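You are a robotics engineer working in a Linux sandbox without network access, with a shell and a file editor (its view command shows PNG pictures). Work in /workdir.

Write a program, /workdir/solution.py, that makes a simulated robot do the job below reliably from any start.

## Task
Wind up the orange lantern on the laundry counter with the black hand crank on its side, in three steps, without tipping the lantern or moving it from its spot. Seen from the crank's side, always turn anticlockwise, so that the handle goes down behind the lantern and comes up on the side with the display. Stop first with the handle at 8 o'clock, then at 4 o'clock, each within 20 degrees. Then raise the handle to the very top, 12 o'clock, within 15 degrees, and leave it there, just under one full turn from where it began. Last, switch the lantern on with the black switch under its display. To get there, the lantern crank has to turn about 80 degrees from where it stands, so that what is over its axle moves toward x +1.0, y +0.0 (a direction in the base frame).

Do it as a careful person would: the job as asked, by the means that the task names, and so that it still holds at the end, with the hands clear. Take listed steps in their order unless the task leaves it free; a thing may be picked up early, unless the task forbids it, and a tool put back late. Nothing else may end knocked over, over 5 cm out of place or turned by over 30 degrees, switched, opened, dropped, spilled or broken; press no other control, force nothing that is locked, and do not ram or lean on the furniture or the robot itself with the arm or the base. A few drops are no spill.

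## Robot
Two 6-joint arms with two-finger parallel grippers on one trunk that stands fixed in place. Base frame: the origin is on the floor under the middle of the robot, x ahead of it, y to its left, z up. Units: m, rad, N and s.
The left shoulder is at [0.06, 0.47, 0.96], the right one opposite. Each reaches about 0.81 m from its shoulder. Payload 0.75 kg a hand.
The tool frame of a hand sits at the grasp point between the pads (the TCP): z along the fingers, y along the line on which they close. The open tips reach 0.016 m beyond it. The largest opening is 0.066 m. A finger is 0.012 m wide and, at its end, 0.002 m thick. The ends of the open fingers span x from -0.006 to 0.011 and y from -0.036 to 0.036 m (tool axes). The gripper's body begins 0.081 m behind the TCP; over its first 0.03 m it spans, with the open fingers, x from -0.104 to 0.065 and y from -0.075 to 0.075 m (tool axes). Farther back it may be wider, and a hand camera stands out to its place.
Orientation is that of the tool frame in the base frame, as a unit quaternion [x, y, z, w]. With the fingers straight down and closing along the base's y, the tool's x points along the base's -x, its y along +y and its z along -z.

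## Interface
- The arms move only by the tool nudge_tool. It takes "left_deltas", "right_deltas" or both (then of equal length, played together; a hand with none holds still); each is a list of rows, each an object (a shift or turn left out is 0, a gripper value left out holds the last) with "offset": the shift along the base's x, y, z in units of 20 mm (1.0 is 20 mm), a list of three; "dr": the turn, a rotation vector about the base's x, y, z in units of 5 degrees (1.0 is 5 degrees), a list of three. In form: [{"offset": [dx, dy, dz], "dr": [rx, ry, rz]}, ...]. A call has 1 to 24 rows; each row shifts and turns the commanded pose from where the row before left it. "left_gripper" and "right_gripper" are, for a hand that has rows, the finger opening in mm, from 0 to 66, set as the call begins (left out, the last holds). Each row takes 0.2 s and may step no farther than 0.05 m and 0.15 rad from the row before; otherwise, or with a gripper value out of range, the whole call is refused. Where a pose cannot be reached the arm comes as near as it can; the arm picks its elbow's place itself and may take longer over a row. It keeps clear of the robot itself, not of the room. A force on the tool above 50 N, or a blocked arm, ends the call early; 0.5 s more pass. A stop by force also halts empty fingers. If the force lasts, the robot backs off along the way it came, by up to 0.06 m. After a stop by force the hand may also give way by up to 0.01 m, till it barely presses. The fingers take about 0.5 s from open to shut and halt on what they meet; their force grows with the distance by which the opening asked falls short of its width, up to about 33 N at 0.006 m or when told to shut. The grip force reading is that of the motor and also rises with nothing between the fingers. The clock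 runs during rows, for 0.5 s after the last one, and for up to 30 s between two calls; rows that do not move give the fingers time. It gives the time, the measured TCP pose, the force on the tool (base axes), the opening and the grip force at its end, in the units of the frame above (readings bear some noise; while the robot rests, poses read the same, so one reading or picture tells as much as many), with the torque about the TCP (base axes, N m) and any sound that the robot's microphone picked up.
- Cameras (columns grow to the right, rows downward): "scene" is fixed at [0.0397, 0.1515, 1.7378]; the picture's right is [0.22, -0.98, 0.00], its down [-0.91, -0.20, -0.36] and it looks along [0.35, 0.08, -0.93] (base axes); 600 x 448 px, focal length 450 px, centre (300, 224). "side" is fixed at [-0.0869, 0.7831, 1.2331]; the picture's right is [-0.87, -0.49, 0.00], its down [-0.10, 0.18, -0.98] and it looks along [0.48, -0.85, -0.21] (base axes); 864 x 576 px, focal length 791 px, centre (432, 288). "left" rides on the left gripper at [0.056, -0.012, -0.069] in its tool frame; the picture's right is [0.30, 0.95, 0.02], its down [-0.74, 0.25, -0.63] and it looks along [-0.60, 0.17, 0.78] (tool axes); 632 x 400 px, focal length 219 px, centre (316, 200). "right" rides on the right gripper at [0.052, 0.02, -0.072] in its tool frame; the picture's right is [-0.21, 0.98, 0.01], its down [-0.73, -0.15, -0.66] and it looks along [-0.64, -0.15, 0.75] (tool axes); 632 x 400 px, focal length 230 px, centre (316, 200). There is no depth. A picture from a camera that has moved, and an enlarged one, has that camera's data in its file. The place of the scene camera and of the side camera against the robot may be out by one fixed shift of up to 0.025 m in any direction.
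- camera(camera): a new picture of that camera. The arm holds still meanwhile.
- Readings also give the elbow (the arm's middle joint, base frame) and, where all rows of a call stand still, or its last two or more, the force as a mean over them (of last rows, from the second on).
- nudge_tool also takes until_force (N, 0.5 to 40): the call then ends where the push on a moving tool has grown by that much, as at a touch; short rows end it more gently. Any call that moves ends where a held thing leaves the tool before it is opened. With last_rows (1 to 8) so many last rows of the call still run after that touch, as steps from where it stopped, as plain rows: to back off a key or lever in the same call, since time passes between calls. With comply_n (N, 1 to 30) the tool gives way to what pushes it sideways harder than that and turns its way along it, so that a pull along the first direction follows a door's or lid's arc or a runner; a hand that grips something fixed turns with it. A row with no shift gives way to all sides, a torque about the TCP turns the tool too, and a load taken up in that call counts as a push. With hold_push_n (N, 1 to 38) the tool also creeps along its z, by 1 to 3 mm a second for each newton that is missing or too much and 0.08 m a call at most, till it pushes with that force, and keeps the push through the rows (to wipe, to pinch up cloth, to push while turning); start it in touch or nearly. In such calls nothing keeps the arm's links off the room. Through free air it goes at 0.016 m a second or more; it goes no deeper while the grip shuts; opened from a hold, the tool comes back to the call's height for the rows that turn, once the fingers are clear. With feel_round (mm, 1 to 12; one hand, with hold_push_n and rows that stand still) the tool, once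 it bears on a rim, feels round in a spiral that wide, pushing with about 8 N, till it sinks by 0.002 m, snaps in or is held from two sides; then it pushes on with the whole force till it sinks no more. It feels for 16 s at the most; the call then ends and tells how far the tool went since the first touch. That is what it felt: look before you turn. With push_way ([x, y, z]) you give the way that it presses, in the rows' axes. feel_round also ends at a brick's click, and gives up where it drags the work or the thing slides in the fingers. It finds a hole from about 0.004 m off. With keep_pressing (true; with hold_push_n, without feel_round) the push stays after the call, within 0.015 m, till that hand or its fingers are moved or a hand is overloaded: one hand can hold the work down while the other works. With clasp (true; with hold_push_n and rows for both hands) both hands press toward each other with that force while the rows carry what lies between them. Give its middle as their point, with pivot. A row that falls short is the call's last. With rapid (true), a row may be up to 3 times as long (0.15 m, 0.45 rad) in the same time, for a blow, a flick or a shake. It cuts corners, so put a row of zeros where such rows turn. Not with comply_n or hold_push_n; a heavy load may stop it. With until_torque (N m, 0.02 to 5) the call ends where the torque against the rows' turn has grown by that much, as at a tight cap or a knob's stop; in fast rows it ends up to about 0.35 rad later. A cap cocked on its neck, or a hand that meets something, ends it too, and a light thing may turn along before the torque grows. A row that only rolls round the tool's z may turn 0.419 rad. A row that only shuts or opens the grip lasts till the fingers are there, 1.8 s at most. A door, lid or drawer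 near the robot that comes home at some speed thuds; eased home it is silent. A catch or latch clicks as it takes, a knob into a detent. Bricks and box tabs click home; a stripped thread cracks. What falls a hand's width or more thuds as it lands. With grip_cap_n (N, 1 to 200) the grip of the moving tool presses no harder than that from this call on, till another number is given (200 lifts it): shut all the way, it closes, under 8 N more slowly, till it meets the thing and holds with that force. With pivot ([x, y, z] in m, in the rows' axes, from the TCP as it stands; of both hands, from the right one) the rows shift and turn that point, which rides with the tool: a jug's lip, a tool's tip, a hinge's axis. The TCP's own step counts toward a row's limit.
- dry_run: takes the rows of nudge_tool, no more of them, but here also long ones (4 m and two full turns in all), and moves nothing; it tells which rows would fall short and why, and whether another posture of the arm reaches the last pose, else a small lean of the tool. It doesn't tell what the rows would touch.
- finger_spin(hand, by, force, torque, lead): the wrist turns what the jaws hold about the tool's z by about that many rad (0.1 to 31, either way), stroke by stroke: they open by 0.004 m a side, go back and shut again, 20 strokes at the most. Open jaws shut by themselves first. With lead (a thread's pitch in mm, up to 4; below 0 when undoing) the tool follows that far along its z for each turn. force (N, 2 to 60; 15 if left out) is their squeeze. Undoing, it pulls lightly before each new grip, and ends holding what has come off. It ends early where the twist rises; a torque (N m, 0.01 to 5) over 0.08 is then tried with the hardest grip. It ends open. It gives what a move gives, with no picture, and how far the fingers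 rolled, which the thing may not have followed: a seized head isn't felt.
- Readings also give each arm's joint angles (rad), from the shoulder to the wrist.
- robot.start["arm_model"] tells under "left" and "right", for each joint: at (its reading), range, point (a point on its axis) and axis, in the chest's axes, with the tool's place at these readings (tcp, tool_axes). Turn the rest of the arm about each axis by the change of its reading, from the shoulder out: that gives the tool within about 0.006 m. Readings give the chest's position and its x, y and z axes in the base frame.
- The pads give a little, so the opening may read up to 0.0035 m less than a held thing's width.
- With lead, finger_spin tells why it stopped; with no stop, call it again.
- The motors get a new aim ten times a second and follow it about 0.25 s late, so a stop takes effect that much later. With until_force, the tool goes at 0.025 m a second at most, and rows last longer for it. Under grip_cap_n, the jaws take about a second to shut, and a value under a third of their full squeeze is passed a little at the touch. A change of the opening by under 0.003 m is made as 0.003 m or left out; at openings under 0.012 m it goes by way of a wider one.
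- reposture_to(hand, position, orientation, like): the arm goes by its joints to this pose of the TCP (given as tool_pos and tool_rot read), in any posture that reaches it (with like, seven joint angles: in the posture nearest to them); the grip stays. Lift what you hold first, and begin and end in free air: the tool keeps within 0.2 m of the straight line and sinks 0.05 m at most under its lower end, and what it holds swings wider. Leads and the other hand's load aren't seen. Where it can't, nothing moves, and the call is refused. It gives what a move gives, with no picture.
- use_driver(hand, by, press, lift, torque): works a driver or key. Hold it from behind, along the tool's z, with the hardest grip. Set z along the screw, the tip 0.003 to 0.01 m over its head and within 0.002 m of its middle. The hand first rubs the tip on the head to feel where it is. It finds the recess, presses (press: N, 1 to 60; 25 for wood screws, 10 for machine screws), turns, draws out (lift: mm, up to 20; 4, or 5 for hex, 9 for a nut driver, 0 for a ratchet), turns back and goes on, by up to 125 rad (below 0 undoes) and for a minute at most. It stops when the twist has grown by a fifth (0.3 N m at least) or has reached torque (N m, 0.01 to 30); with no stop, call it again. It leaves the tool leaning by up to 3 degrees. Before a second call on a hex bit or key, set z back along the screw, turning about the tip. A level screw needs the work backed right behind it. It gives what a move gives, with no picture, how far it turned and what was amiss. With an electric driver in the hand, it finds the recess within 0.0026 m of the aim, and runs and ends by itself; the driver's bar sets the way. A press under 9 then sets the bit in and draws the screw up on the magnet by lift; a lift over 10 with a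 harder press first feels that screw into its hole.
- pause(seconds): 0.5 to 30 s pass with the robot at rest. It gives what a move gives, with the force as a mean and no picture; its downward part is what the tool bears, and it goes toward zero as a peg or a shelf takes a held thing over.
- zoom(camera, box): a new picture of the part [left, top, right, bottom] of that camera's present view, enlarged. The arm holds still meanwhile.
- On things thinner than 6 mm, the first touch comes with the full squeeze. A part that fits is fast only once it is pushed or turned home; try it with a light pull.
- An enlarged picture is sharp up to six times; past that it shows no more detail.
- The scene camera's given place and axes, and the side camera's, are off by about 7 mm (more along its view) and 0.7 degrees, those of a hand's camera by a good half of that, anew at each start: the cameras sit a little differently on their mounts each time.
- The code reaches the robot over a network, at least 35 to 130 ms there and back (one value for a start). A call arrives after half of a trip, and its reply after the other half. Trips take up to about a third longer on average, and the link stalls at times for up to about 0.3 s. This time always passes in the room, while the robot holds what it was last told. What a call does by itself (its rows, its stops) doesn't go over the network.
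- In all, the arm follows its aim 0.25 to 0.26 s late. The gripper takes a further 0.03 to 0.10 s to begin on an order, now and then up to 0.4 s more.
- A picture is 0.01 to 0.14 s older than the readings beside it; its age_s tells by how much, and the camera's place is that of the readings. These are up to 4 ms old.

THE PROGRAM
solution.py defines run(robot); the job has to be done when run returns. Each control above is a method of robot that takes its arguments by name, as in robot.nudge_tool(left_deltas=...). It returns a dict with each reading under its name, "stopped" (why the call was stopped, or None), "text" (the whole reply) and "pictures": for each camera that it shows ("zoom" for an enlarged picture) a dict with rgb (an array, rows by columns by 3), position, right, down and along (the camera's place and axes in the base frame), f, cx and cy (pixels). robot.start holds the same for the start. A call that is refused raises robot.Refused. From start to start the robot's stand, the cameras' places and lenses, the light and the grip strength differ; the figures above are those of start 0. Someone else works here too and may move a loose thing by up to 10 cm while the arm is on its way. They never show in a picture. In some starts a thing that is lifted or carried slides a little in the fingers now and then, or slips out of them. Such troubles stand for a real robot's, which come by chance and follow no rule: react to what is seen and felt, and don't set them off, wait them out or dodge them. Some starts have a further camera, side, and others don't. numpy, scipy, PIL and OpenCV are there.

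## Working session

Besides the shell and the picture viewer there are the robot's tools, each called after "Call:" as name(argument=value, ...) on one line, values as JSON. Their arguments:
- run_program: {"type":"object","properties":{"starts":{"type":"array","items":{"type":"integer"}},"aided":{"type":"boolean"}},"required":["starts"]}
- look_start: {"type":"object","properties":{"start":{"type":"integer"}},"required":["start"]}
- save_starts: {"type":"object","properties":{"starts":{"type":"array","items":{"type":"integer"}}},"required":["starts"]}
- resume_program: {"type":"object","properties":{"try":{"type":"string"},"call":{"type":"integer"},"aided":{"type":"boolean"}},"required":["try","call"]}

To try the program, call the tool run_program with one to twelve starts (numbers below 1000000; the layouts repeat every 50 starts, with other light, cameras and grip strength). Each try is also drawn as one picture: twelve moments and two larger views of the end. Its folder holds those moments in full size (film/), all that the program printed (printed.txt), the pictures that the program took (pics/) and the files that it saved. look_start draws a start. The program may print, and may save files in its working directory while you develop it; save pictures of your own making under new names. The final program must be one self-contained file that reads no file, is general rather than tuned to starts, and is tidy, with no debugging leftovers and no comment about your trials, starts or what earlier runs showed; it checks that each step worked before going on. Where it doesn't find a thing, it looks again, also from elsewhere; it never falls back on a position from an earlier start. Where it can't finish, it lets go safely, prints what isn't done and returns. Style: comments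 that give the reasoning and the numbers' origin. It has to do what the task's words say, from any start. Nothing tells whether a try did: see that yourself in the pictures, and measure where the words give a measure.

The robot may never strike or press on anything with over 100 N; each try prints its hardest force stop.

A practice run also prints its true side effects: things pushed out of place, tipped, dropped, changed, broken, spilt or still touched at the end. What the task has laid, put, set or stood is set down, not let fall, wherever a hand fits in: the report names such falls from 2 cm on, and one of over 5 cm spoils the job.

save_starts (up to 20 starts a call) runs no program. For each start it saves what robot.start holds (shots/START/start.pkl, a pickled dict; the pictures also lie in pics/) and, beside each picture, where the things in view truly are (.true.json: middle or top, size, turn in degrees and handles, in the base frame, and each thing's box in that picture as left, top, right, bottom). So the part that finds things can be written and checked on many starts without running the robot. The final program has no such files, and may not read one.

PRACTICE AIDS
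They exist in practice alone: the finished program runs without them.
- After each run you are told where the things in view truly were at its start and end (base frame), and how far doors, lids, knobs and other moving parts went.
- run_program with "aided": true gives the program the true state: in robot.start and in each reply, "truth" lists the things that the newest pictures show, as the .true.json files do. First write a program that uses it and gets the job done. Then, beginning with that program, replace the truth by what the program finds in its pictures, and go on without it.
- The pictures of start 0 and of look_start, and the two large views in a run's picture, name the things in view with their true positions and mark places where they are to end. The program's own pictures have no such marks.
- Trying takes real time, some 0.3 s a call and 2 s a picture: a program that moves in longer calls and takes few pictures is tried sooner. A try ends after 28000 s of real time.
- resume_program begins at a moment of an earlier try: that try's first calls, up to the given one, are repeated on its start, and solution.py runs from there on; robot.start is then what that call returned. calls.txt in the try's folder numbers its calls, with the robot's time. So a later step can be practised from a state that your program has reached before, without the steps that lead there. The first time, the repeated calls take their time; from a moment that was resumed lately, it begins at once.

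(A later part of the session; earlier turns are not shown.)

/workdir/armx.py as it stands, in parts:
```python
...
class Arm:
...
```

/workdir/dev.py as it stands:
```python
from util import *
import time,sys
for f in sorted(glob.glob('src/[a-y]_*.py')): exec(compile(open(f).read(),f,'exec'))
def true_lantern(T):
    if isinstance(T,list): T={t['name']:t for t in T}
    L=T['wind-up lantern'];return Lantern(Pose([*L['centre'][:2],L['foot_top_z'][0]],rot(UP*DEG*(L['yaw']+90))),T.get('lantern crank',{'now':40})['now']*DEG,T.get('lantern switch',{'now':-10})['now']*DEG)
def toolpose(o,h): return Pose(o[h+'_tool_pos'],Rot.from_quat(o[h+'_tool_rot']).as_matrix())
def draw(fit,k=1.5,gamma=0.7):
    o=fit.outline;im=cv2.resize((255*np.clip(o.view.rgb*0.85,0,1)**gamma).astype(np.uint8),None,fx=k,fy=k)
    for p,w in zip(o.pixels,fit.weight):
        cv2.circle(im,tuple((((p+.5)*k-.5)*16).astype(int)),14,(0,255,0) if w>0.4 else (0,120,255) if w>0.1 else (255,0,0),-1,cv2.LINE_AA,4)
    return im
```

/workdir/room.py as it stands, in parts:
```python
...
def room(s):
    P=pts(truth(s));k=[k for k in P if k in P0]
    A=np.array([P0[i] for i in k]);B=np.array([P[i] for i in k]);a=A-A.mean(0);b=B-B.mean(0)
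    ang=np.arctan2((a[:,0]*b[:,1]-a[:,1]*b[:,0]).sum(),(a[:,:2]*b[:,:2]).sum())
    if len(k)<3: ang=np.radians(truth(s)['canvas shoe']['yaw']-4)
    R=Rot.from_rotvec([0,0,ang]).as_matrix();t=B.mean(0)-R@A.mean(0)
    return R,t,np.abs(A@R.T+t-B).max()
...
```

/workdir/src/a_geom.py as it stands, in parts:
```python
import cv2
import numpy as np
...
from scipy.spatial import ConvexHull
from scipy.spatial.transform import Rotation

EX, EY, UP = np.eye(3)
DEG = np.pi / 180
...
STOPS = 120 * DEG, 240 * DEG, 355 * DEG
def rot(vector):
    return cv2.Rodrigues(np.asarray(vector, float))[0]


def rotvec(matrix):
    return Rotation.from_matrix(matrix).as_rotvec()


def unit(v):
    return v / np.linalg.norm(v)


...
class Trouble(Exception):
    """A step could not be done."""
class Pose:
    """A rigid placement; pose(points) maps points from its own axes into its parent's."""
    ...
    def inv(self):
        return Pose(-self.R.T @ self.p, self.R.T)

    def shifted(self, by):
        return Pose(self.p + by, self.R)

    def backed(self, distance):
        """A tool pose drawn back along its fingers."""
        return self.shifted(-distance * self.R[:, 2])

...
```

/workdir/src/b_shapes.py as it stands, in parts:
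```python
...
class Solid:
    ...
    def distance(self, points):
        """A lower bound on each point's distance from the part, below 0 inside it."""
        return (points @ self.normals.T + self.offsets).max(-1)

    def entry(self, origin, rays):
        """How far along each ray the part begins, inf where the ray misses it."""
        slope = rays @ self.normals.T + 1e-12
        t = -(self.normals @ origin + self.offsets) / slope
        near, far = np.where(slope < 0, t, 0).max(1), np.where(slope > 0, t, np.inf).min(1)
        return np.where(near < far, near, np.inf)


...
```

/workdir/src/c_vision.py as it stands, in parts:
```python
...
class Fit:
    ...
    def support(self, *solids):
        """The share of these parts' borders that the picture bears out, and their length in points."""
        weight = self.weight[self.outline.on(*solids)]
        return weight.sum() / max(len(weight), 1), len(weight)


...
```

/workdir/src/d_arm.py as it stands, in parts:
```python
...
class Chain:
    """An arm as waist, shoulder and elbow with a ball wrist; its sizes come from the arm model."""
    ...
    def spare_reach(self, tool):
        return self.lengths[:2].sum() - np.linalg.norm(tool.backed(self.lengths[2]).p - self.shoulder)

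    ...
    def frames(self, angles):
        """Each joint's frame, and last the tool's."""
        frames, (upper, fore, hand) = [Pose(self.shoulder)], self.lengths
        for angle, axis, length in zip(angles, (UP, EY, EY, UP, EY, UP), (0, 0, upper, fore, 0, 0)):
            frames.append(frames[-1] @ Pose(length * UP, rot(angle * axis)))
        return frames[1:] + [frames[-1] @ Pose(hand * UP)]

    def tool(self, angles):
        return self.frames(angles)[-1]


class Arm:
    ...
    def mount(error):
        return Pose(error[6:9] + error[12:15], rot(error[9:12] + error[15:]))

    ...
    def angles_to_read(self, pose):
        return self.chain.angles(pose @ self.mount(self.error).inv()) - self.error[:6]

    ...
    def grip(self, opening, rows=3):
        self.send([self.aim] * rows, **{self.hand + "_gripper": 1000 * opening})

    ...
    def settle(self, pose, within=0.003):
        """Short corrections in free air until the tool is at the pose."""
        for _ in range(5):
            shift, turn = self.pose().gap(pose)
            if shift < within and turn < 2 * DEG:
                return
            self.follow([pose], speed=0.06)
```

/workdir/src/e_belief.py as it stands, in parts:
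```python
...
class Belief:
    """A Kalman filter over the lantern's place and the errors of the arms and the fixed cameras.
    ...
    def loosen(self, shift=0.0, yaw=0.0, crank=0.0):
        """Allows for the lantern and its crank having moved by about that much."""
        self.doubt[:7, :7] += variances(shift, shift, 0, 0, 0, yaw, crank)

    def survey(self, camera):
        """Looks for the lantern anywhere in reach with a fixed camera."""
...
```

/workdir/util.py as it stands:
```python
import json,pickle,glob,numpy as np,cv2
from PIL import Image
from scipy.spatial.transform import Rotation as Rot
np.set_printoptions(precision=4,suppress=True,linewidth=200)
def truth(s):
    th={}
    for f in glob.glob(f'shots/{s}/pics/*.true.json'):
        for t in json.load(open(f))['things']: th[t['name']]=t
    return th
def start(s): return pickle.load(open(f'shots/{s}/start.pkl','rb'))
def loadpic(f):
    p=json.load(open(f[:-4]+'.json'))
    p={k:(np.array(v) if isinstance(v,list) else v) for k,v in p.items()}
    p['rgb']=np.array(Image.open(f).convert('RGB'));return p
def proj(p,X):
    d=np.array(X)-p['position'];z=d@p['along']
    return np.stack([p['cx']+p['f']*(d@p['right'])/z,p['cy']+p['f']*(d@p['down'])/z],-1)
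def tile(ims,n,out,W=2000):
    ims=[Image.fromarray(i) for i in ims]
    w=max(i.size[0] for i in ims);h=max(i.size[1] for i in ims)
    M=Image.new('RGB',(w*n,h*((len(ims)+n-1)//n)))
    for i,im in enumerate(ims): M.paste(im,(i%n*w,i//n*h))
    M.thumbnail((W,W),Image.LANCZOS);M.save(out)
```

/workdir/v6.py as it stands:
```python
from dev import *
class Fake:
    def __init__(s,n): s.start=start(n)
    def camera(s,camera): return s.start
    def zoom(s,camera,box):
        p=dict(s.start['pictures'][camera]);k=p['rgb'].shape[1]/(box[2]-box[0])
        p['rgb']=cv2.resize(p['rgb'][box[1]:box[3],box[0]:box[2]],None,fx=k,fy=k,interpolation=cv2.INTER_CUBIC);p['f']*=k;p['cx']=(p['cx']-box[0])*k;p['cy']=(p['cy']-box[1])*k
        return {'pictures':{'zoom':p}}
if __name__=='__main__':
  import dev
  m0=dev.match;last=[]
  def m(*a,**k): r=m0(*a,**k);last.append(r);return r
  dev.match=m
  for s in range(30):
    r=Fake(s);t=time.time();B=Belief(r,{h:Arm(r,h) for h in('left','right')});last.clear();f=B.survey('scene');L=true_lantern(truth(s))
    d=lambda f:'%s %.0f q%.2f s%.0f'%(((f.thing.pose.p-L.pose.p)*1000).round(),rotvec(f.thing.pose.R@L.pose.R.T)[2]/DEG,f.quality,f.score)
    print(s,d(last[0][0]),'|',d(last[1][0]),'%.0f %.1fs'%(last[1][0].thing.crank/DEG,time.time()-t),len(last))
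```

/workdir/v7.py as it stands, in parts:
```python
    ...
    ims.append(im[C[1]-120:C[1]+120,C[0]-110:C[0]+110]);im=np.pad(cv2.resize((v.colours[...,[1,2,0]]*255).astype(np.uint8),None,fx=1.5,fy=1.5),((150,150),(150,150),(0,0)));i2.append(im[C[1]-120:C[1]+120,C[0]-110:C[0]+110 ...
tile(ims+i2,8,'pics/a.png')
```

```bash
cd /workdir && cat > src/f_plan.py <<'E'


# ---------------------------------------------------------------- planning

WIDE, AROUND_HANDLE, ON_CAP = 0.066, 0.040, 0.024  # finger openings
FINGERTIP = np.array([0.003, 0, 0.0155])
STAND_OFF = 0.04


def hand_balls(opening):
    """Balls (x, y, z, radius) that fill a hand, in its tool's axes, as measured on the gripper."""
    balls = [[0.056, y, -0.077, 0.016] for y in (-0.014, 0.014)]  # camera
    balls += [[0, 0, z, 0.036] for z in (-0.11, -0.14, -0.17, -0.2)]  # motor and wrist
    for side in (-1, 1):
        for t in np.linspace(0, 1, 5):  # finger
            balls += [[x, side * (opening / 2 + y), 0.0155 - 0.069 * t, 0]
                      for x in (-0.0025 - 0.024 * t, 0.0083 + 0.022 * t) for y in (0.006 * t, 0.001 + 0.028 * t)]
        balls += [[x, side * y, z, 0.011] for x in (-0.012, 0.012) for y in (0.025, 0.045, 0.066) for z in (-0.076, -0.09)]  # rail
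        balls += [[x, side * 0.008, z, 0.019] for x, z in ((-0.098, -0.102), (-0.08, -0.114))]  # bracket
    return np.array(balls)


def pointing(azimuth, dip):
    """The tool's axes with its fingers toward an azimuth, dipped below level, its camera underneath."""
    return rot(azimuth * UP) @ rot((np.pi / 2 + dip) * EY)


def grip_pose(lantern, crank, slant, roll):
    """The tool with its pads on the handle. The fingers slant that far from the handle's axis;
    they come from above at roll 0, and from the display's side at a roll of 90 degrees."""
    R = rot(-roll * EY) @ pointing(-np.pi / 2, slant)
    # 9 mm in from the handle's end, which keeps the fingertips 8 mm off the crank's lever.
    handle = AXLE_HEIGHT * UP + rot(crank * EY) @ [0, 0.078, CRANK_RADIUS]
    return lantern.pose @ Pose(handle - R @ [0.002, 0, -0.003], R)


class Planner:
    """Chooses poses and ways that the arms reach and that keep them clear of everything."""

    def __init__(self, belief):
        self.belief, self.spot = belief, belief.lantern.pose.p.copy()

    def leeway(self, arm, pose):
        """How far inside the arm's range a pose is, in m (0.1 m for a radian); below 0 outside it."""
        angles, chain = arm.angles_to_read(pose), arm.chain
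        joints = min((angles - chain.limits[:, 0]).min() - 0.08, (chain.limits[:, 1] - angles).min() - 0.08, angles[4] - 0.2)
        return min(0.1 * joints, chain.spare_reach(pose @ arm.mount(arm.error).inv()) - 0.004)

    def clearance(self, arm, pose, opening):
        """The room to spare round a hand and its arm, in m. The crank and the switch don't count."""
        lantern, balls = self.belief.lantern, hand_balls(opening)
        centres, radii = pose(balls[:, :3]), balls[:, 3]
        local = lantern.pose.inv()(centres)
        free = np.min([solid.distance(local) for solid in (FOOT, BODY, GLOBE, CAP)] + [local[:, 2]], axis=0)
        for other in self.belief.arms.values():
            if other is not arm:
                theirs = hand_balls(other.opening)
                free = np.minimum(free, (cdist(centres, other.pose()(theirs[:, :3])) - theirs[:, 3]).min(1) - 0.01)
        # An error of a few degrees moves a part the more, the farther it is from the fingertips.
        spare = (free - radii - 0.002 - 0.08 * np.linalg.norm(balls[:, :3], axis=1)).min()
        # A drying rack stands past the counter's left end. Its top bar, 0.41 m above the counter, is no
        # less than 0.37 m to the left of the lantern's spot and 0.24 m nearer; below, it slopes away.
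        elbow, wrist = (frame.p for frame in arm.chain.frames(arm.chain.angles(pose))[2:4])
        x, y, z = (np.vstack([np.linspace(arm.chain.shoulder, elbow, 6), np.linspace(elbow, wrist, 6), centres]) - self.spot).T
        rack = np.maximum(-0.24 + 0.1 * (0.41 - z) - x, 0.37 + 0.4 * (0.41 - z) - y) - np.r_[np.full(12, 0.035), radii]
        return min(spare, rack.min())

    def ease(self, arm, poses, opening):
        """The least leeway or clearance over some poses; more than 15 mm is no better."""
        least = min([0.015] + [self.leeway(arm, pose) for pose in poses])
        for pose in poses:
            if least > -0.004:
                least = min(least, self.clearance(arm, pose, opening))
        return least

    def route(self, arm, goal, margin):
        """Poses from where the hand is to a goal: straight in the joints, or by the shortest detour
        that keeps the margin. Near an end that has less room, it only has to gain room."""
        chain, start = arm.chain, arm.pose()
        first, last = chain.angles(start), chain.angles(goal)
        ends = [(pose.p, self.clearance(arm, pose, arm.opening) - 0.003) for pose in (start, goal)]
        detours = np.random.default_rng(0).normal(size=(150, 6)) * [0.2, 0.3, 0.4, 0.4, 0.4, 0.4]
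        best = -np.inf, None
        for detour in detours * np.linspace(0, 1, len(detours))[:, None] ** 0.5:
            t = np.linspace(0, 1, 4 + int(10 * (abs(last - first) + 2 * abs(detour)).max()))[1:, None]
            angles = first + t * (last - first) + 4 * t * (1 - t) * detour
            if detour.any() and ((angles < chain.limits[:, 0]).any() or (angles > chain.limits[:, 1]).any() or angles[:, [2, 4]].min() < 0.15):
                continue
            path, worst = [chain.tool(row) for row in angles], 0
            for pose in path:
                wanted = min([margin] + [room + 0.2 * np.linalg.norm(pose.p - p) for p, room in ends])
                worst = min(worst, self.clearance(arm, pose, arm.opening) - wanted)
                if worst < best[0]:
                    break
            else:
                best = worst, path
            if worst == 0:
                break
        if best[0] < -0.008:
            raise Trouble(f"there is no clear way for the {arm.hand} hand")
        return best[1]

    def bearing(self, arm):
        x, y, _ = self.belief.lantern.pose.p - arm.chain.shoulder
        return np.arctan2(y, x)

    def viewpoints(self, arm):
        """Poses that show the whole lantern between and past the open fingers, the best first."""
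        lantern, lens = self.belief.lantern, self.belief.brackets[arm.hand].p
        found = []
        for swing, dip in product((0, -20, 20, -40, 40), (58, 68, 48)):
            R = pointing(self.bearing(arm) + swing * DEG, dip * DEG)
            pose = Pose(lantern.pose(0.14 * UP) - R @ (lens + 0.26 * unit(FINGERTIP - lens)), R)
            sees_crank = -R[:, 2] @ lantern.pose.R[:, 1] if arm.hand == "left" else 0
            if self.leeway(arm, pose) > 0 and self.clearance(arm, pose, WIDE) > 0.01:
                found.append((sees_crank - abs(swing) / 200 - abs(dip - 58) / 50, pose))
        return [pose for _, pose in sorted(found, key=lambda entry: -entry[0])]

    def on_cap(self, arm, dip):
        """The tool with the lower corners of its fingertips on the middle of the cap's flat top."""
        R = pointing(self.bearing(arm), dip)
        return Pose(self.belief.lantern.pose(LANTERN_HEIGHT * UP) - R @ [0.008, 0, 0.0155], R)

    def holding_dip(self, arm):
        """The steeper the fingers press, the less the wrist gives; reach sets the limit."""
        def merit(dip):
            pose = self.on_cap(arm, dip)
            return min(0.012, self.leeway(arm, pose), self.leeway(arm, pose.shifted(0.02 * UP))) + 0.002 * dip
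        return max(np.arange(18, 51, 2) * DEG, key=merit)

    def stroke(self, arm, goal):
        """The next stroke toward a crank angle, as (slant, roll at its beginning, angle turned).
        The handle doesn't spin on its lever, so the hand rolls with it. Where the arm can't roll
        through the whole step, the step is shared out over as few grips as will do."""
        lantern, best = self.belief.lantern, (-np.inf,)
        for count in range(1, 6):
            span = (goal - lantern.crank) / count
            for slant, middle in product(np.array([45, 35, 55, 65, 75]) * DEG, np.arange(-20, 81, 10) * DEG):
                cost = 0.012 * abs(slant - 45 * DEG) + 0.004 * abs(middle) + 0.008 * count
                if 0.015 - cost < best[0]:
                    continue
                roll = middle + span / 2
                poses = [grip_pose(lantern, lantern.crank + turn, slant, roll - turn) for turn in np.linspace(0, span, 5)]
                ease = self.ease(arm, poses + [poses[0].backed(STAND_OFF), poses[-1].backed(STAND_OFF)], AROUND_HANDLE)
                if ease > 0 and ease - cost > best[0]:
                    best = ease - cost, slant, roll, span, ease
        if len(best) == 1:
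            raise Trouble("no grip on the handle is within reach")
        return best[1:]
E
sed -i 's/^import cv2/from itertools import product\n\nimport cv2/; s/^from scipy.spatial.transform/from scipy.spatial.distance import cdist\nfrom scipy.spatial.transform/' src/a_geom.py
cat > p1.py <<'E'
from v6 import *
for s in (map(int,sys.argv[1:]) if sys.argv[1:] else range(30)):
    r=Fake(s);t=time.time();A={h:Arm(r,h) for h in('left','right')};B=Belief(r,A);B.lantern=true_lantern(truth(s));P=Planner(B);out=[s,truth(s)['wind-up lantern']['yaw']]
    try:
        for h in A:
            V=P.viewpoints(A[h]);c=P.clearance(A[h],A[h].pose(),WIDE);p=P.route(A[h],V[0],0.03);A[h].reading=V[0];out.append('%s(c%.0f v%d n%d)'%(h[0],c*1000,len(V),len(p)))
        d=P.holding_dip(A['right']);g=P.on_cap(A['right'],d);P.route(A['right'],g.shifted(0.02*UP).backed(0.03),0.02);A['right'].reading=g;out.append('dip %.0f/%.0f'%(d/DEG,1000*P.leeway(A['right'],g)))
        for goal in STOPS:
            while B.lantern.crank<goal-.01:
                sl,ro,sp,e=P.stroke(A['left'],goal);g=grip_pose(B.lantern,B.lantern.crank,sl,ro).backed(STAND_OFF);P.route(A['left'],g,0.015)
                B.lantern.crank+=sp;A['left'].reading=grip_pose(B.lantern,B.lantern.crank,sl,ro-sp).backed(STAND_OFF);out.append('[%.0f %.0f>%.0f e%.0f]'%(sl/DEG,ro/DEG,(ro-sp)/DEG,e*1000))
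            out.append('|')
    except (Trouble,IndexError) as e: out.append(e)
    print(*out,'%.0fs'%(time.time()-t))
E
python p1.py
```

```text
0 -89.0 l(c31 v12 n11) r(c89 v6 n13) dip 20/24 [35 40>-40 e11] | [35 30>-30 e1] [35 10>-50 e5] | [45 58>-58 e5] | 1s
1 -94.0 l(c24 v7 n15) r(c55 v11 n13) dip 40/23 [35 40>-40 e8] | [35 40>-20 e3] [35 10>-50 e5] | [35 19>-39 e11] [45 29>-29 e13] | 3s
2 -37.0 l(c68 v12 n11) r(c58 v8 n13) dip 32/27 [35 100>20 e11] | [35 30>-30 e1] [35 10>-50 e5] | [35 39>1 e7] [35 79>41 e7] [35 89>51 e11] | 3s
3 -91.0 l(c36 v10 n15) r(c74 v10 n13) dip 36/27 [35 40>-40 e11] | [35 40>-20 e3] [35 10>-50 e5] | [45 48>-68 e6] | 2s
4 -41.0 l(c45 v8 n11) r(c56 v10 n13) dip 40/24 [35 100>20 e11] | [35 50>10 e7] [45 43>17 e3] [45 33>7 e2] [45 33>7 e8] | [35 49>11 e8] [45 79>41 e9] [35 89>51 e11] | 2s
5 -96.0 l(c11 v5 n15) r(c52 v14 n12) dip 48/30 there is no clear way for the left hand 2s
6 -126.0 l(c50 v11 n17) r(c88 v11 n13) dip 34/28 [35 53>27 e11] [35 53>27 e12] [35 53>27 e8] | [35 50>10 e7] [35 23>-3 e4] [45 33>7 e2] [35 13>-13 e10] | [35 29>-9 e11] [45 39>1 e11] [55 49>11 e13] | 3s
7 -36.0 l(c44 v11 n9) r(c90 v7 n13) dip 32/24 [35 100>20 e11] | [35 50>10 e7] [45 43>17 e3] [45 33>7 e2] [35 33>7 e8] | [35 39>1 e0] [35 79>41 e7] [35 89>51 e11] | 2s
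8 -45.0 l(c13 v5 n17) r(c39 v14 n12) dip 50/31 [35 100>20 e11] | [35 40>-20 e1] [35 10>-50 e3] | [35 39>1 e10] [35 78>2 e5] | 3s
9 -89.0 l(c40 v6 n10) r(c56 v11 n13) dip 46/23 [35 70>-10 e4] | there is no clear way for the left hand 2s
10 -51.0 l(c7 v6 n10) r(c56 v13 n12) dip 50/40 [45 90>50 e15] [35 70>30 e11] | [45 55>25 e0] [45 45>15 e0] [45 40>20 e3] [45 40>0 e1] | [35 49>11 e7] [35 59>21 e11] [45 89>51 e13] | 3s
11 -93.0 l(c39 v10 n24) r(c51 v12 n13) dip 40/24 [35 40>-40 e11] | [35 30>-30 e1] [35 10>-50 e5] | [45 48>-68 e6] | 3s
12 -139.0 l(c38 v11 n18) r(c59 v10 n13) dip 34/28 [65 93>67 e5] [55 89>71 e11] [35 49>31 e3] [35 49>31 e9] | [35 55>25 e0] [45 45>15 e0] [45 40>20 e3] [45 40>0 e1] | [55 59>1 e2] [55 44>16 e13] [55 44>16 e15] | 4s
13 -141.0 l(c27 v4 n13) r(c83 v12 n11) dip 50/67 no grip on the handle is within reach 1s
14 -87.0 l(c36 v10 n11) r(c68 v11 n13) dip 38/24 [35 40>-40 e11] | [35 30>-30 e1] [35 10>-50 e5] | [35 48>-68 e10] | 2s
15 -95.0 l(c-14 v14 n10) r(c133 v11 n14) dip 36/28 [35 60>-20 e10] | [35 50>-10 e2] [35 10>-50 e5] | [45 58>-58 e5] | 2s
16 -86.0 l(c30 v10 n13) r(c55 v11 n13) dip 38/26 [35 40>-40 e11] | [35 30>-30 e1] [35 10>-50 e5] | [35 48>-68 e10] | 2s
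17 -137.0 l(c29 v14 n21) r(c135 v10 n13) dip 36/26 [35 90>10 e4] | [35 40>0 e10] [35 30>-10 e3] [35 20>-20 e3] | [35 29>-9 e11] [45 39>1 e11] [45 39>1 e13] | 3s
18 -40.0 l(c42 v10 n10) r(c56 v12 n13) dip 40/26 [35 100>20 e11] | [35 50>10 e7] [45 43>17 e3] [45 33>7 e2] [45 43>17 e8] | [35 39>1 e8] [45 79>41 e9] [35 89>51 e11] | 2s
19 -97.0 l(c26 v4 n14) r(c48 v12 n13) dip 46/28 [45 100>60 e7] there is no clear way for the left hand 4s
20 -147.0 l(c27 v10 n16) r(c54 v11 n13) dip 40/24 [45 60>40 e1] [45 60>40 e2] [45 60>40 e0] [45 55>45 e9] [45 55>45 e6] | [45 52>28 e1] [45 50>30 e1] [45 43>17 e3] [45 43>17 e2] [45 43>17 e9] | [45 44>16 e5] [45 44>16 e8] [55 44>16 e8] [55 37>23 e15] [45 47>33 e13] | 4s
21 -93.0 l(c46 v10 n15) r(c73 v11 n13) dip 38/26 [35 40>-40 e11] | [35 40>-20 e3] [35 10>-50 e5] | [35 29>-29 e11] [45 29>-29 e13] | 1s
22 -46.0 l(c64 v8 n12) r(c87 v11 n12) dip 44/26 [45 90>50 e15] [35 70>30 e11] | [45 0>-40 e1] [45 43>17 e3] [45 33>7 e2] [45 33>7 e8] | [35 49>11 e8] [35 58>-18 e2] | 2s
23 -83.0 l(c65 v15 n8) r(c142 v7 n13) dip 24/21 [35 40>-40 e11] | [35 30>-30 e1] [35 10>-50 e5] | [35 48>-68 e10] | 1s
24 -91.0 l(c41 v12 n13) r(c74 v7 n13) dip 26/21 [35 40>-40 e11] | [35 30>-30 e1] [35 10>-50 e5] | [45 58>-58 e5] | 1s
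25 -35.0 l(c67 v12 n11) r(c82 v7 n13) dip 26/25 [35 100>20 e11] | [35 50>10 e7] [45 43>17 e3] [35 7>-47 e0] | [35 39>1 e1] [45 73>47 e13] [45 83>57 e13] [45 93>67 e13] | 3s
26 -138.0 l(c15 v10 n14) r(c56 v11 n13) dip 38/28 [65 93>67 e4] [55 89>71 e11] [35 59>41 e2] [35 49>31 e4] | [35 55>25 e2] [45 45>15 e0] [45 40>20 e3] [45 40>0 e1] | [55 59>1 e2] [45 44>16 e13] [55 44>16 e15] | 4s
27 -142.0 l(c-9 v5 n9) r(c56 v13 n13) dip 50/23 there is no clear way for the left hand 2s
28 -125.0 l(c31 v10 n15) r(c57 v11 n13) dip 36/27 [35 53>27 e11] [35 53>27 e10] [35 43>17 e11] | [35 50>10 e7] [35 30>-10 e3] [35 20>-20 e6] | [35 39>-19 e4] [55 44>16 e13] [45 34>6 e13] | 3s
29 -92.0 l(c30 v10 n16) r(c54 v11 n12) dip 40/28 [35 80>0 e11] | [35 20>-20 e4] [35 10>-30 e3] [35 0>-40 e4] | [45 58>-58 e5] | 2s
```

```bash
cd /workdir && cat > src/g_job.py <<'E'


# ---------------------------------------------------------------- the job

class Job:
    def __init__(self, robot):
        self.robot = robot
        self.worker, self.holder = Arm(robot, "left"), Arm(robot, "right")
        self.belief = Belief(robot, {arm.hand: arm for arm in (self.worker, self.holder)})
        self.plan = None

    @property
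    def lantern(self):
        return self.belief.lantern

    def go(self, arm, goal, margin=0.015, speed=0.15):
        if not arm.follow(self.plan.route(arm, goal, margin), speed):
            raise Trouble(f"the {arm.hand} arm was stopped on its way")

    def look(self, arm):
        fit = self.belief.look(arm)
        if not fit:
            raise Trouble(f"the {arm.hand} camera doesn't find the lantern")
        return fit

    def find(self):
        if not self.belief.survey("scene"):
            raise Trouble("the lantern was not found")
        self.plan = Planner(self.belief)
        for arm in (self.holder, self.worker):
            self.go(arm, self.plan.viewpoints(arm)[0], 0.03)
            self.look(arm)

    def hold(self):
        arm, dip = self.holder, self.plan.holding_dip(self.holder)
        self.go(arm, self.plan.on_cap(arm, dip).shifted(0.02 * UP).backed(0.05), 0.025)
        self.look(arm)
        arm.grip(ON_CAP)
        self.go(arm, self.plan.on_cap(arm, dip).shifted(0.02 * UP), speed=0.06)
        self.look(arm)
        arm.settle(self.plan.on_cap(arm, dip).shifted(0.008 * UP))
        arm.send([arm.aim] * 15, hold_push_n=25, push_way=[0, 0, -1], keep_pressing=True)

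    def stroke(self, goal):
        arm = self.worker
        slant, roll, span, _ = self.plan.stroke(arm, goal)

        def at(turn):
            return grip_pose(self.lantern, self.lantern.crank + turn, slant, roll - turn)

        self.go(arm, at(0).backed(STAND_OFF))
        self.look(arm)
        arm.settle(at(0).backed(0.025))
        arm.follow([at(0).backed(d) for d in (0.015, 0.007, 0)], 0.05)
        self.look(arm)
        arm.settle(at(0), 0.002)
        arm.grip(0, 4)
        if not 0.012 < arm.opening < 0.023:
            raise Trouble("the fingers missed the handle")
        for part in np.array_split(np.linspace(0, span, int(span / (3 * DEG)))[1:], int(span / (30 * DEG)) + 1):
            arm.follow([at(turn) for turn in part], 0.06, free=False)
        arm.grip(AROUND_HANDLE)
        arm.follow([at(span).backed(d) for d in np.linspace(0.01, STAND_OFF, 4)], 0.06)
        self.lantern.crank += span
        self.belief.loosen(0.002, 2 * DEG, 8 * DEG)
        self.look(arm)

    def wind(self):
        self.worker.grip(AROUND_HANDLE)
        for goal in STOPS:
            while self.lantern.crank < goal - 8 * DEG:
                self.stroke(goal)


def run(robot):
    job = Job(robot)
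    try:
        job.find()
        job.hold()
        job.wind()
    except Trouble as trouble:
        print("Not done:", trouble)
E
cat > src/z_dev.py <<'E'


# ---- development wrapper
import pickle,traceback,time
np.set_printoptions(precision=1,suppress=True,linewidth=200)
_run=run;LOG=[];TR={};LINES=[];STAT=dict(tilt=0,back=0,top=0,shift=0,yaw=0)
def say(*a): LINES.append(' '.join(map(str,a)))
def tr():
    L=TR.get('wind-up lantern')
    if not L: return ''
    L0=TR.setdefault('first',L);d=(np.subtract(L['centre'],L0['centre'])*1000).round().astype(int);c=TR.get('lantern crank',{}).get('now',0)
    STAT.update(tilt=max(STAT['tilt'],L['tilt']),top=max(STAT['top'],c),shift=max(STAT['shift'],int(np.hypot(*d[:2]))),yaw=max(STAT['yaw'],abs(L['yaw']-L0['yaw'])));STAT['back']=round(max(STAT['back'],STAT['top']-c),1)
    return '|| crank %s sw %s d%s yaw %+.0f tilt %s'%(c,TR.get('lantern switch',{}).get('now'),d[:2],L['yaw']-L0['yaw'],L['tilt'])
class Spy:
    def __init__(s,r):
        s._r=r;s.start=r.start;s.Refused=r.Refused
        for t in r.start.get('truth',[]): TR[t['name']]=t
    def __getattr__(s,n):
        f=getattr(s._r,n)
        def g(**k):
            o=f(**k)
            for t in o.get('truth',[]): TR[t['name']]=t
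            x={k:v for k,v in o.items() if k not in s.start and 'allow' not in k and 'mean' not in k and k!='stops so far' and 'still pressing' not in k}
            if x or o['stopped']: say('NOTE',o['stopped'],x)
            STAT['t']=o.get('time_s',STAT.get('t'));return o
        return g
_send=Arm.send
def send(s,aims,**k):
    r=_send(s,aims,**k);o=s.reply;g=getattr(s,'goal',None);e=''
    if g is not None: e='err %s %s'%((s.pose().p-g.p)*1000,rotvec(s.pose().R@g.R.T)/DEG)
    say('%5.1f'%o['time_s'],s.hand[0],len(aims),k or '',e,'F',np.round(o[s.hand+'_contact_force']).astype(int),'w',o[s.hand+'_opening'],tr())
    LOG.append(dict(hand=s.hand,kw=k,cmd=(s.aim.p,s.aim.R),way=s.way.copy(),lag=s.lag.copy(),o={k:v for k,v in o.items() if k!='pictures'}));return r
Arm.send=send
_follow=Arm.follow
def follow(s,path,*a,**k): s.goal=path[-1];return _follow(s,path,*a,**k)
Arm.follow=follow
_match=match
def match(view,guess,doubt,trials,covers=(),*a,**k):
    r=_match(view,guess,doubt,trials,covers,*a,**k);f=r[0];n=sum('pic' in e for e in LOG)
    LOG.append(dict(pic=view.picture,cam=(view.pose.p,view.pose.R),guess=(guess.pose.p,guess.pose.R,guess.crank,guess.rocker),doubt=doubt,trials=trials,covers=[(s is WEDGE,p.p,p.R) for s,p in covers],truth=dict(TR),px=f.outline.pixels,w=f.weight,step=f.step))
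    say('   pic',n,'q%.2f n%d'%(f.quality,len(f.weight)),f.step[:3]*1000,f.step[3:]/DEG,'crank %.1f'%(f.thing.crank/DEG),'sup %.2f %d'%f.support(LEVER,HANDLE),tr());return r
def run(robot):
    try: _run(Spy(robot))
    except Exception: print(traceback.format_exc()[-700:])
    print(STAT,tr());open('trace.txt','w').write('\n'.join(LINES)+'\n');pickle.dump(LOG,open('log.pkl','wb'))
E
cat > mk.sh <<'E'
#!/bin/sh
cat src/[a-y]_*.py $1 src/z_dev.py > solution.py; python -c "import solution"
E
cat > show.py <<'E'
from util import *
import sys
log=[e for e in pickle.load(open(glob.glob(f'runs/{sys.argv[1]}/log.pkl')[0],'rb')) if 'pic' in e];ims=[]
for i in map(int,sys.argv[2:]):
    e=log[i];im=e['pic']['rgb'];im=(255*np.clip(im/np.percentile(im.max(2),95),0,1)**.7).astype(np.uint8).copy()
    for p,w in zip(e['px'],e['w']): cv2.circle(im,tuple((p*16).astype(int)),12,(0,255,0) if w>0.4 else (0,120,255) if w>0.1 else (255,0,0),-1,cv2.LINE_AA,4)
    cv2.putText(im,str(i),(5,25),0,0.8,(255,0,255),2);ims.append(im)
tile(ims,min(3,len(ims)),'pics/a.png',1600)
E
chmod +x mk.sh; ./mk.sh
```

```text
(no output)
```

Call:
run_program(starts=[1], aided=true)

```text
start 1: the program ran to its end; ended at 74 s after 35 calls; force stops 0; side effects: lantern tipped; lantern on the floor; lantern was pushed out of place; picture: runs/012_start1/film.png
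truly, at the start (base frame, m): lantern crank middle [0.506, 0.106, 0.98], turned to 40.0 degrees (shut 0.0, open 360.0); lantern switch middle [0.43, 0.051, 0.919], turned to -10.0 degrees (shut -10.0, open 10.0); wind-up lantern middle [0.48, 0.047, 0.985], turned -94.0 degrees; canvas shoe middle [0.411, -0.297, 0.911], turned -8.0 degrees; hand towel middle [0.571, 0.517, 0.936], its own corners [[0.398, 0.509, 0.818], [0.72, 0.492, 0.807], [0.733, 0.507, 0.839], [0.42, 0.553, 0.819]], 12% lying open; tea towel middle [0.699, 0.421, 1.188], its own corners [[0.555, 0.431, 1.085], [0.826, 0.394, 1.094], [0.838, 0.422, 1.087], [0.567, 0.449, 1.096]], 12% lying open
truly, at the end (base frame, m): lantern crank middle [0.34, 0.401, 0.015], turned to 44.5 degrees (shut 0.0, open 360.0); lantern switch middle [0.452, 0.388, 0.02], turned to -10.0 degrees (shut -10.0, open 10.0); hand towel middle [0.571, 0.517, 0.935], its own corners [[0.4, 0.511, 0.817], [0.718, 0.49, 0.807], [0.732, 0.507, 0.838], [0.422, 0.552, 0.818]], 12% lying open; succulent middle [0.871, 0.037, 0.929], turned 15.0 degrees; canvas shoe middle [0.411, -0.297, 0.911], turned -8.0 degrees; shoe dryer middle [0.685, -0.248, 0.944], turned -95.0 degrees; tea towel middle [0.699, 0.422, 1.188], its own corners [[0.557, 0.431, 1.085], [0.823, 0.392, 1.093], [0.837, 0.422, 1.086], [0.57, 0.449, 1.095]], 12% lying open
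truly, parts that move: lantern crank turns from 0 (shut) to 360 (open) degrees: 40 at the start, 40 to 52.1 on the way, 44.5 at the end; lantern switch turns from -10 (shut) to 10 (open) degrees: -10 at the start, -10 to -10 on the way, -10 at the end; sewing drawer slides from 0 (shut) to 390 (open) mm: 0 at the start, 0 to 0 on the way, 0 at the end
Not done: the left camera doesn't find the lantern
{'tilt': 0, 'back': 7.6, 'top': 52.1, 'shift': 3, 'yaw': 4.0, 't': 73.6} || crank 44.5 sw -10.0 d[3 0] yaw -4 tilt 0
```

```bash
cd /workdir && cat runs/012*/trace.txt | cut -c1-170
```

```text
NOTE None {'taken': ''}
   pic 0 q0.71 n87 [39.2 45.5 -6.7] [0.  0.  1.6 0. ] crank 40.0 sup 0.00 0 || crank 40.0 sw -10.0 d[0 0] yaw +0 tilt 0
NOTE None {'1.83 times; it has an f, cx and cy of its own': ''}
   pic 1 q0.73 n425 [-0.4  0.8  1.5] [ 0.1 -0.1 -6.4 -0.5] crank 39.5 sup 0.79 77 || crank 40.0 sw -10.0 d[0 0] yaw +0 tilt 0
  5.0 r 14  err [0.5 1.3 0.6] [0.6 0.9 0.6] F [12 18 10] w 0.0659 || crank 40.0 sw -10.0 d[0 0] yaw +0 tilt 0
NOTE None {'taken': ''}
   pic 2 q0.71 n284 [-7.9 12.3  8. ] [ 1.8 -1.  -0.6 -0.1] crank 39.4 sup 0.00 0 || crank 40.0 sw -10.0 d[0 0] yaw +0 tilt 0
  9.9 l 16  err [0.1 0.4 0. ] [-0.8  0.1 -0.1] F [13 -9  8] w 0.0659 || crank 40.0 sw -10.0 d[0 0] yaw +0 tilt 0
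NOTE None {'taken': ''}
   pic 3 q0.69 n353 [ -5.9  10.6 -20. ] [ 5.2  0.7 -1.9  0.7] crank 40.1 sup 0.78 59 || crank 40.0 sw -10.0 d[0 0] yaw +0 tilt 0
 13.2 r 7  err [0.3 4.2 5. ] [ 0.5 -0.4  0.3] F [-16 -19 -13] w 0.0659 || crank 40.0 sw -10.0 d[0 0] yaw +0 tilt 0
NOTE None {'taken': ''}
   pic 4 q0.70 n151 [-4.3  1.2  0.6] [ 0.3  0.5 -0.4 -0. ] crank 40.1 sup 0.00 0 || crank 40.0 sw -10.0 d[0 0] yaw +0 tilt 0
 15.3 r 3 {'right_gripper': 24.0} err [4.6 3.2 2.5] [ 0.7 -1.2  0.8] F [-17 -21 -16] w 0.0243 || crank 40.0 sw -10.0 d[0 0] yaw +0 tilt 0
 17.7 r 9  err [-1.   0.1  0.2] [ 0.3 -0.4  0.3] F [-18 -24 -16] w 0.0243 || crank 40.0 sw -10.0 d[0 0] yaw +0 tilt 0
NOTE None {'taken': ''}
   pic 5 q0.70 n177 [-1.3 -0.1 -0.2] [0.1 0.4 0.  0. ] crank 40.1 sup 0.00 0 || crank 40.0 sw -10.0 d[0 0] yaw +0 tilt 0
 19.4 r 2  err [-1.9  0.5 -6.4] [-0.9  0.5  0.3] F [21 26 13] w 0.0243 || crank 40.0 sw -10.0 d[0 0] yaw +0 tilt 0
 20.6 r 3  err [ 0.2  0.7 -0.2] [0.3 0.2 0.2] F [-1  0 -7] w 0.0243 || crank 40.0 sw -10.0 d[0 0] yaw +0 tilt 0
 24.3 r 15 {'hold_push_n': 25, 'push_way': [0, 0, -1], 'keep_pressing': True} err [-3.2 -4.6 -8.3] [ 6.  -5.3  0.4] F [12 16 28] w 0.0243 || crank 40.0 sw -10.0 d[0 0] ya
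 25.8 l 3 {'left_gripper': 40.0} err [ 2.6 -6.2 10.3] [-5.9 -0.4  1.7] F [13 -8  6] w 0.04 || crank 40.0 sw -10.0 d[0 0] yaw +0 tilt 0
 37.5 l 47  err [-1.7  1.1 -3. ] [ 1.8  0.9 -1.2] F [-12   5   4] w 0.04 || crank 40.0 sw -10.0 d[0 0] yaw +0 tilt 0
NOTE None {'taken': ''}
   pic 6 q0.63 n297 [ 5.8 -2.6 13.6] [-1.6 -1.7  0.1  0.1] crank 40.3 sup 0.58 80 || crank 40.0 sw -10.0 d[0 0] yaw +0 tilt 0
 39.8 l 4  err [-0.4  0.2 -0.7] [0.3 0.7 0.1] F [-10   8   5] w 0.04 || crank 40.0 sw -10.0 d[0 0] yaw +0 tilt 0
 41.6 l 5  err [-0.5 -0.4 -0.3] [-0.1 -0.3 -0. ] F [-11   8   4] w 0.04 || crank 40.0 sw -10.0 d[0 0] yaw +0 tilt 0
NOTE None {'taken': ''}
   pic 7 q0.68 n226 [ 0.8  0.8 -0.5] [ 0.4  0.2 -0.4  0. ] crank 40.3 sup 0.62 82 || crank 40.0 sw -10.0 d[0 0] yaw +0 tilt 0
 43.6 l 2  err [ 0.2 -0.3 -2.3] [0.1 0.2 0.2] F [-12   6   1] w 0.04 || crank 40.0 sw -10.0 d[0 0] yaw +0 tilt 0
 44.6 l 2  err [ 0.5 -0.2 -1.6] [0.1 0.1 0.2] F [-10   5   3] w 0.04 || crank 40.0 sw -10.0 d[0 0] yaw +0 tilt 0
 46.3 l 4 {'left_gripper': 0} err [ 0.8 -0.2  0. ] [-0.  -0.1 -0. ] F [-9  3  4] w 0.0163 || crank 40.6 sw -10.0 d[0 0] yaw -1 tilt 0
 49.1 l 11  err [-1.6 -2.4 17.5] [-1.3 -2.  -1.5] F [-6  5  0] w 0.0149 || crank 40.7 sw -10.0 d[3 0] yaw -4 tilt 0
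NOTE None {'left hand out of reach, approached as far as the arm can': 'row 7 (row 7: joint 6 at its end (1 is at the shoulder); short by 0.002 m and 0.07 rad)'}
 51.2 l 10  err [ 1.  -2.3 31.1] [ -3.8 -12.4  -1.3] F [-5  3 11] w 0.0147 || crank 51.8 sw -10.0 d[3 0] yaw -4 tilt 0
NOTE None {'left hand out of reach, approached as far as the arm can': 'row 1 (row 1: joint 6 at its end (1 is at the shoulder); short by 0.009 m and 0.087 rad)'}
 52.0 l 11  err [ 6.9 -2.8 49.9] [ -6.5 -37.5  -0.6] F [-3  2 12] w 0.0147 || crank 52.0 sw -10.0 d[3 0] yaw -4 tilt 0
 53.4 l 3 {'left_gripper': 40.0} err [ 5.7 -2.6 35. ] [ -5.8 -35.3  -0.4] F [ 4 -2  8] w 0.0402 || crank 52.0 sw -10.0 d[3 0] yaw -4 tilt 0
NOTE None {'left hand out of reach, approached as far as the arm can': 'row 1 (row 1: joint 6 at its end (1 is at the shoulder); short by 0.007 m and 0.105 rad)'}
 54.3 l 11  err [ 10.  -35.9  13. ] [ -5.8 -35.3  -0.4] F [ 8 -2  8] w 0.0405 || crank 52.1 sw -10.0 d[3 0] yaw -4 tilt 0
NOTE None {'taken': ''}
   pic 8 q0.53 n324 [ 2.3 -0.9  1.8] [-0.5 -0.2 -2.1 -1.8] crank 118.4 sup 0.04 65 || crank 52.1 sw -10.0 d[3 0] yaw -4 tilt 0
NOTE None {'heard': 'thud'}
 73.6 l 73  err [-7.4 -1.4 -7.9] [-0.7  1.8 -0.9] F [ 2 -1  4] w 0.0397 || crank 44.5 sw -10.0 d[3 0] yaw -4 tilt 0
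NOTE None {'taken': ''}
   pic 9 q0.03 n327 [-0.8 -0.3  1.9] [-0.2 -0.1  0.2 -1. ] crank 117.4 sup 0.10 87 || crank 44.5 sw -10.0 d[3 0] yaw -4 tilt 0
```

```bash
cd /workdir && cat > c8.py <<'E'
from dev import *
r=glob.glob('runs/'+sys.argv[1])[0];s=int(r.split('start')[1]);st=start(s);C=Chain(st,'left',toolpose(st,'left'))
for e in pickle.load(open(r+'/log.pkl','rb')):
    if e.get('hand')=='left': o=e['o'];print(o['time_s'],np.round(o['left_joint angles'],2)[[0,1,3,4,5,6]],C.angles(toolpose(o,'left')).round(2),C.angles(Pose(*e['cmd'])).round(2))
E
python c8.py '012*'
```

```text
9.9 [ 0.6  -0.01  1.56  0.32  1.11 -0.61] [-0.6   0.19  1.36 -0.32  1.11  0.61] [-0.61  0.16  1.37 -0.3   1.1   0.59]
25.8 [ 0.6  -0.01  1.56  0.32  1.11 -0.61] [-0.6   0.19  1.36 -0.32  1.12  0.61] [-0.61  0.16  1.37 -0.3   1.1   0.59]
37.5 [0.41 0.47 2.02 2.35 1.16 1.84] [-0.41  0.66  1.82 -2.34  1.16 -1.85] [-0.41  0.67  1.82 -2.38  1.18 -1.83]
39.8 [0.45 0.5  1.95 2.42 1.16 1.83] [-0.45  0.69  1.75 -2.42  1.16 -1.83] [-0.45  0.71  1.74 -2.45  1.19 -1.81]
41.6 [0.48 0.55 1.85 2.44 1.13 1.83] [-0.48  0.74  1.66 -2.44  1.13 -1.83] [-0.49  0.75  1.65 -2.47  1.15 -1.81]
43.6 [0.48 0.55 1.85 2.42 1.11 1.85] [-0.48  0.74  1.65 -2.42  1.11 -1.85] [-0.48  0.75  1.64 -2.45  1.14 -1.83]
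44.6 [0.48 0.55 1.84 2.42 1.11 1.85] [-0.48  0.74  1.65 -2.42  1.11 -1.85] [-0.48  0.75  1.64 -2.44  1.14 -1.84]
46.3 [0.48 0.55 1.84 2.42 1.12 1.86] [-0.48  0.74  1.64 -2.42  1.11 -1.85] [-0.48  0.75  1.64 -2.44  1.14 -1.84]
49.1 [0.46 0.48 1.75 2.08 0.83 2.55] [-0.46  0.67  1.55 -2.08  0.83 -2.55] [-0.46  0.67  1.55 -2.12  0.83 -2.53]
51.2 [0.44 0.49 1.66 1.79 0.78 3.03] [-0.44  0.69  1.46 -1.79  0.78 -3.03] [-0.44  0.69  1.46 -1.79  0.78 -3.03]
52.0 [0.44 0.49 1.66 1.79 0.77 3.04] [-0.44  0.68  1.46 -1.79  0.78 -3.04] [-0.44  0.68  1.46 -1.79  0.78 -3.04]
53.4 [0.44 0.51 1.66 1.78 0.77 3.06] [-0.44  0.7   1.47 -1.78  0.77 -3.06] [-0.44  0.68  1.46 -1.79  0.78 -3.04]
54.3 [0.44 0.51 1.66 1.78 0.77 3.06] [-0.44  0.7   1.47 -1.78  0.77 -3.06] [-0.44  0.7   1.47 -1.78  0.77 -3.06]
73.6 [ 0.37  0.49  1.67  1.46  0.88 -2.79] [-0.37  0.69  1.48 -1.46  0.88  2.79] [-0.37  0.69  1.47 -1.47  0.88  2.8 ]
```

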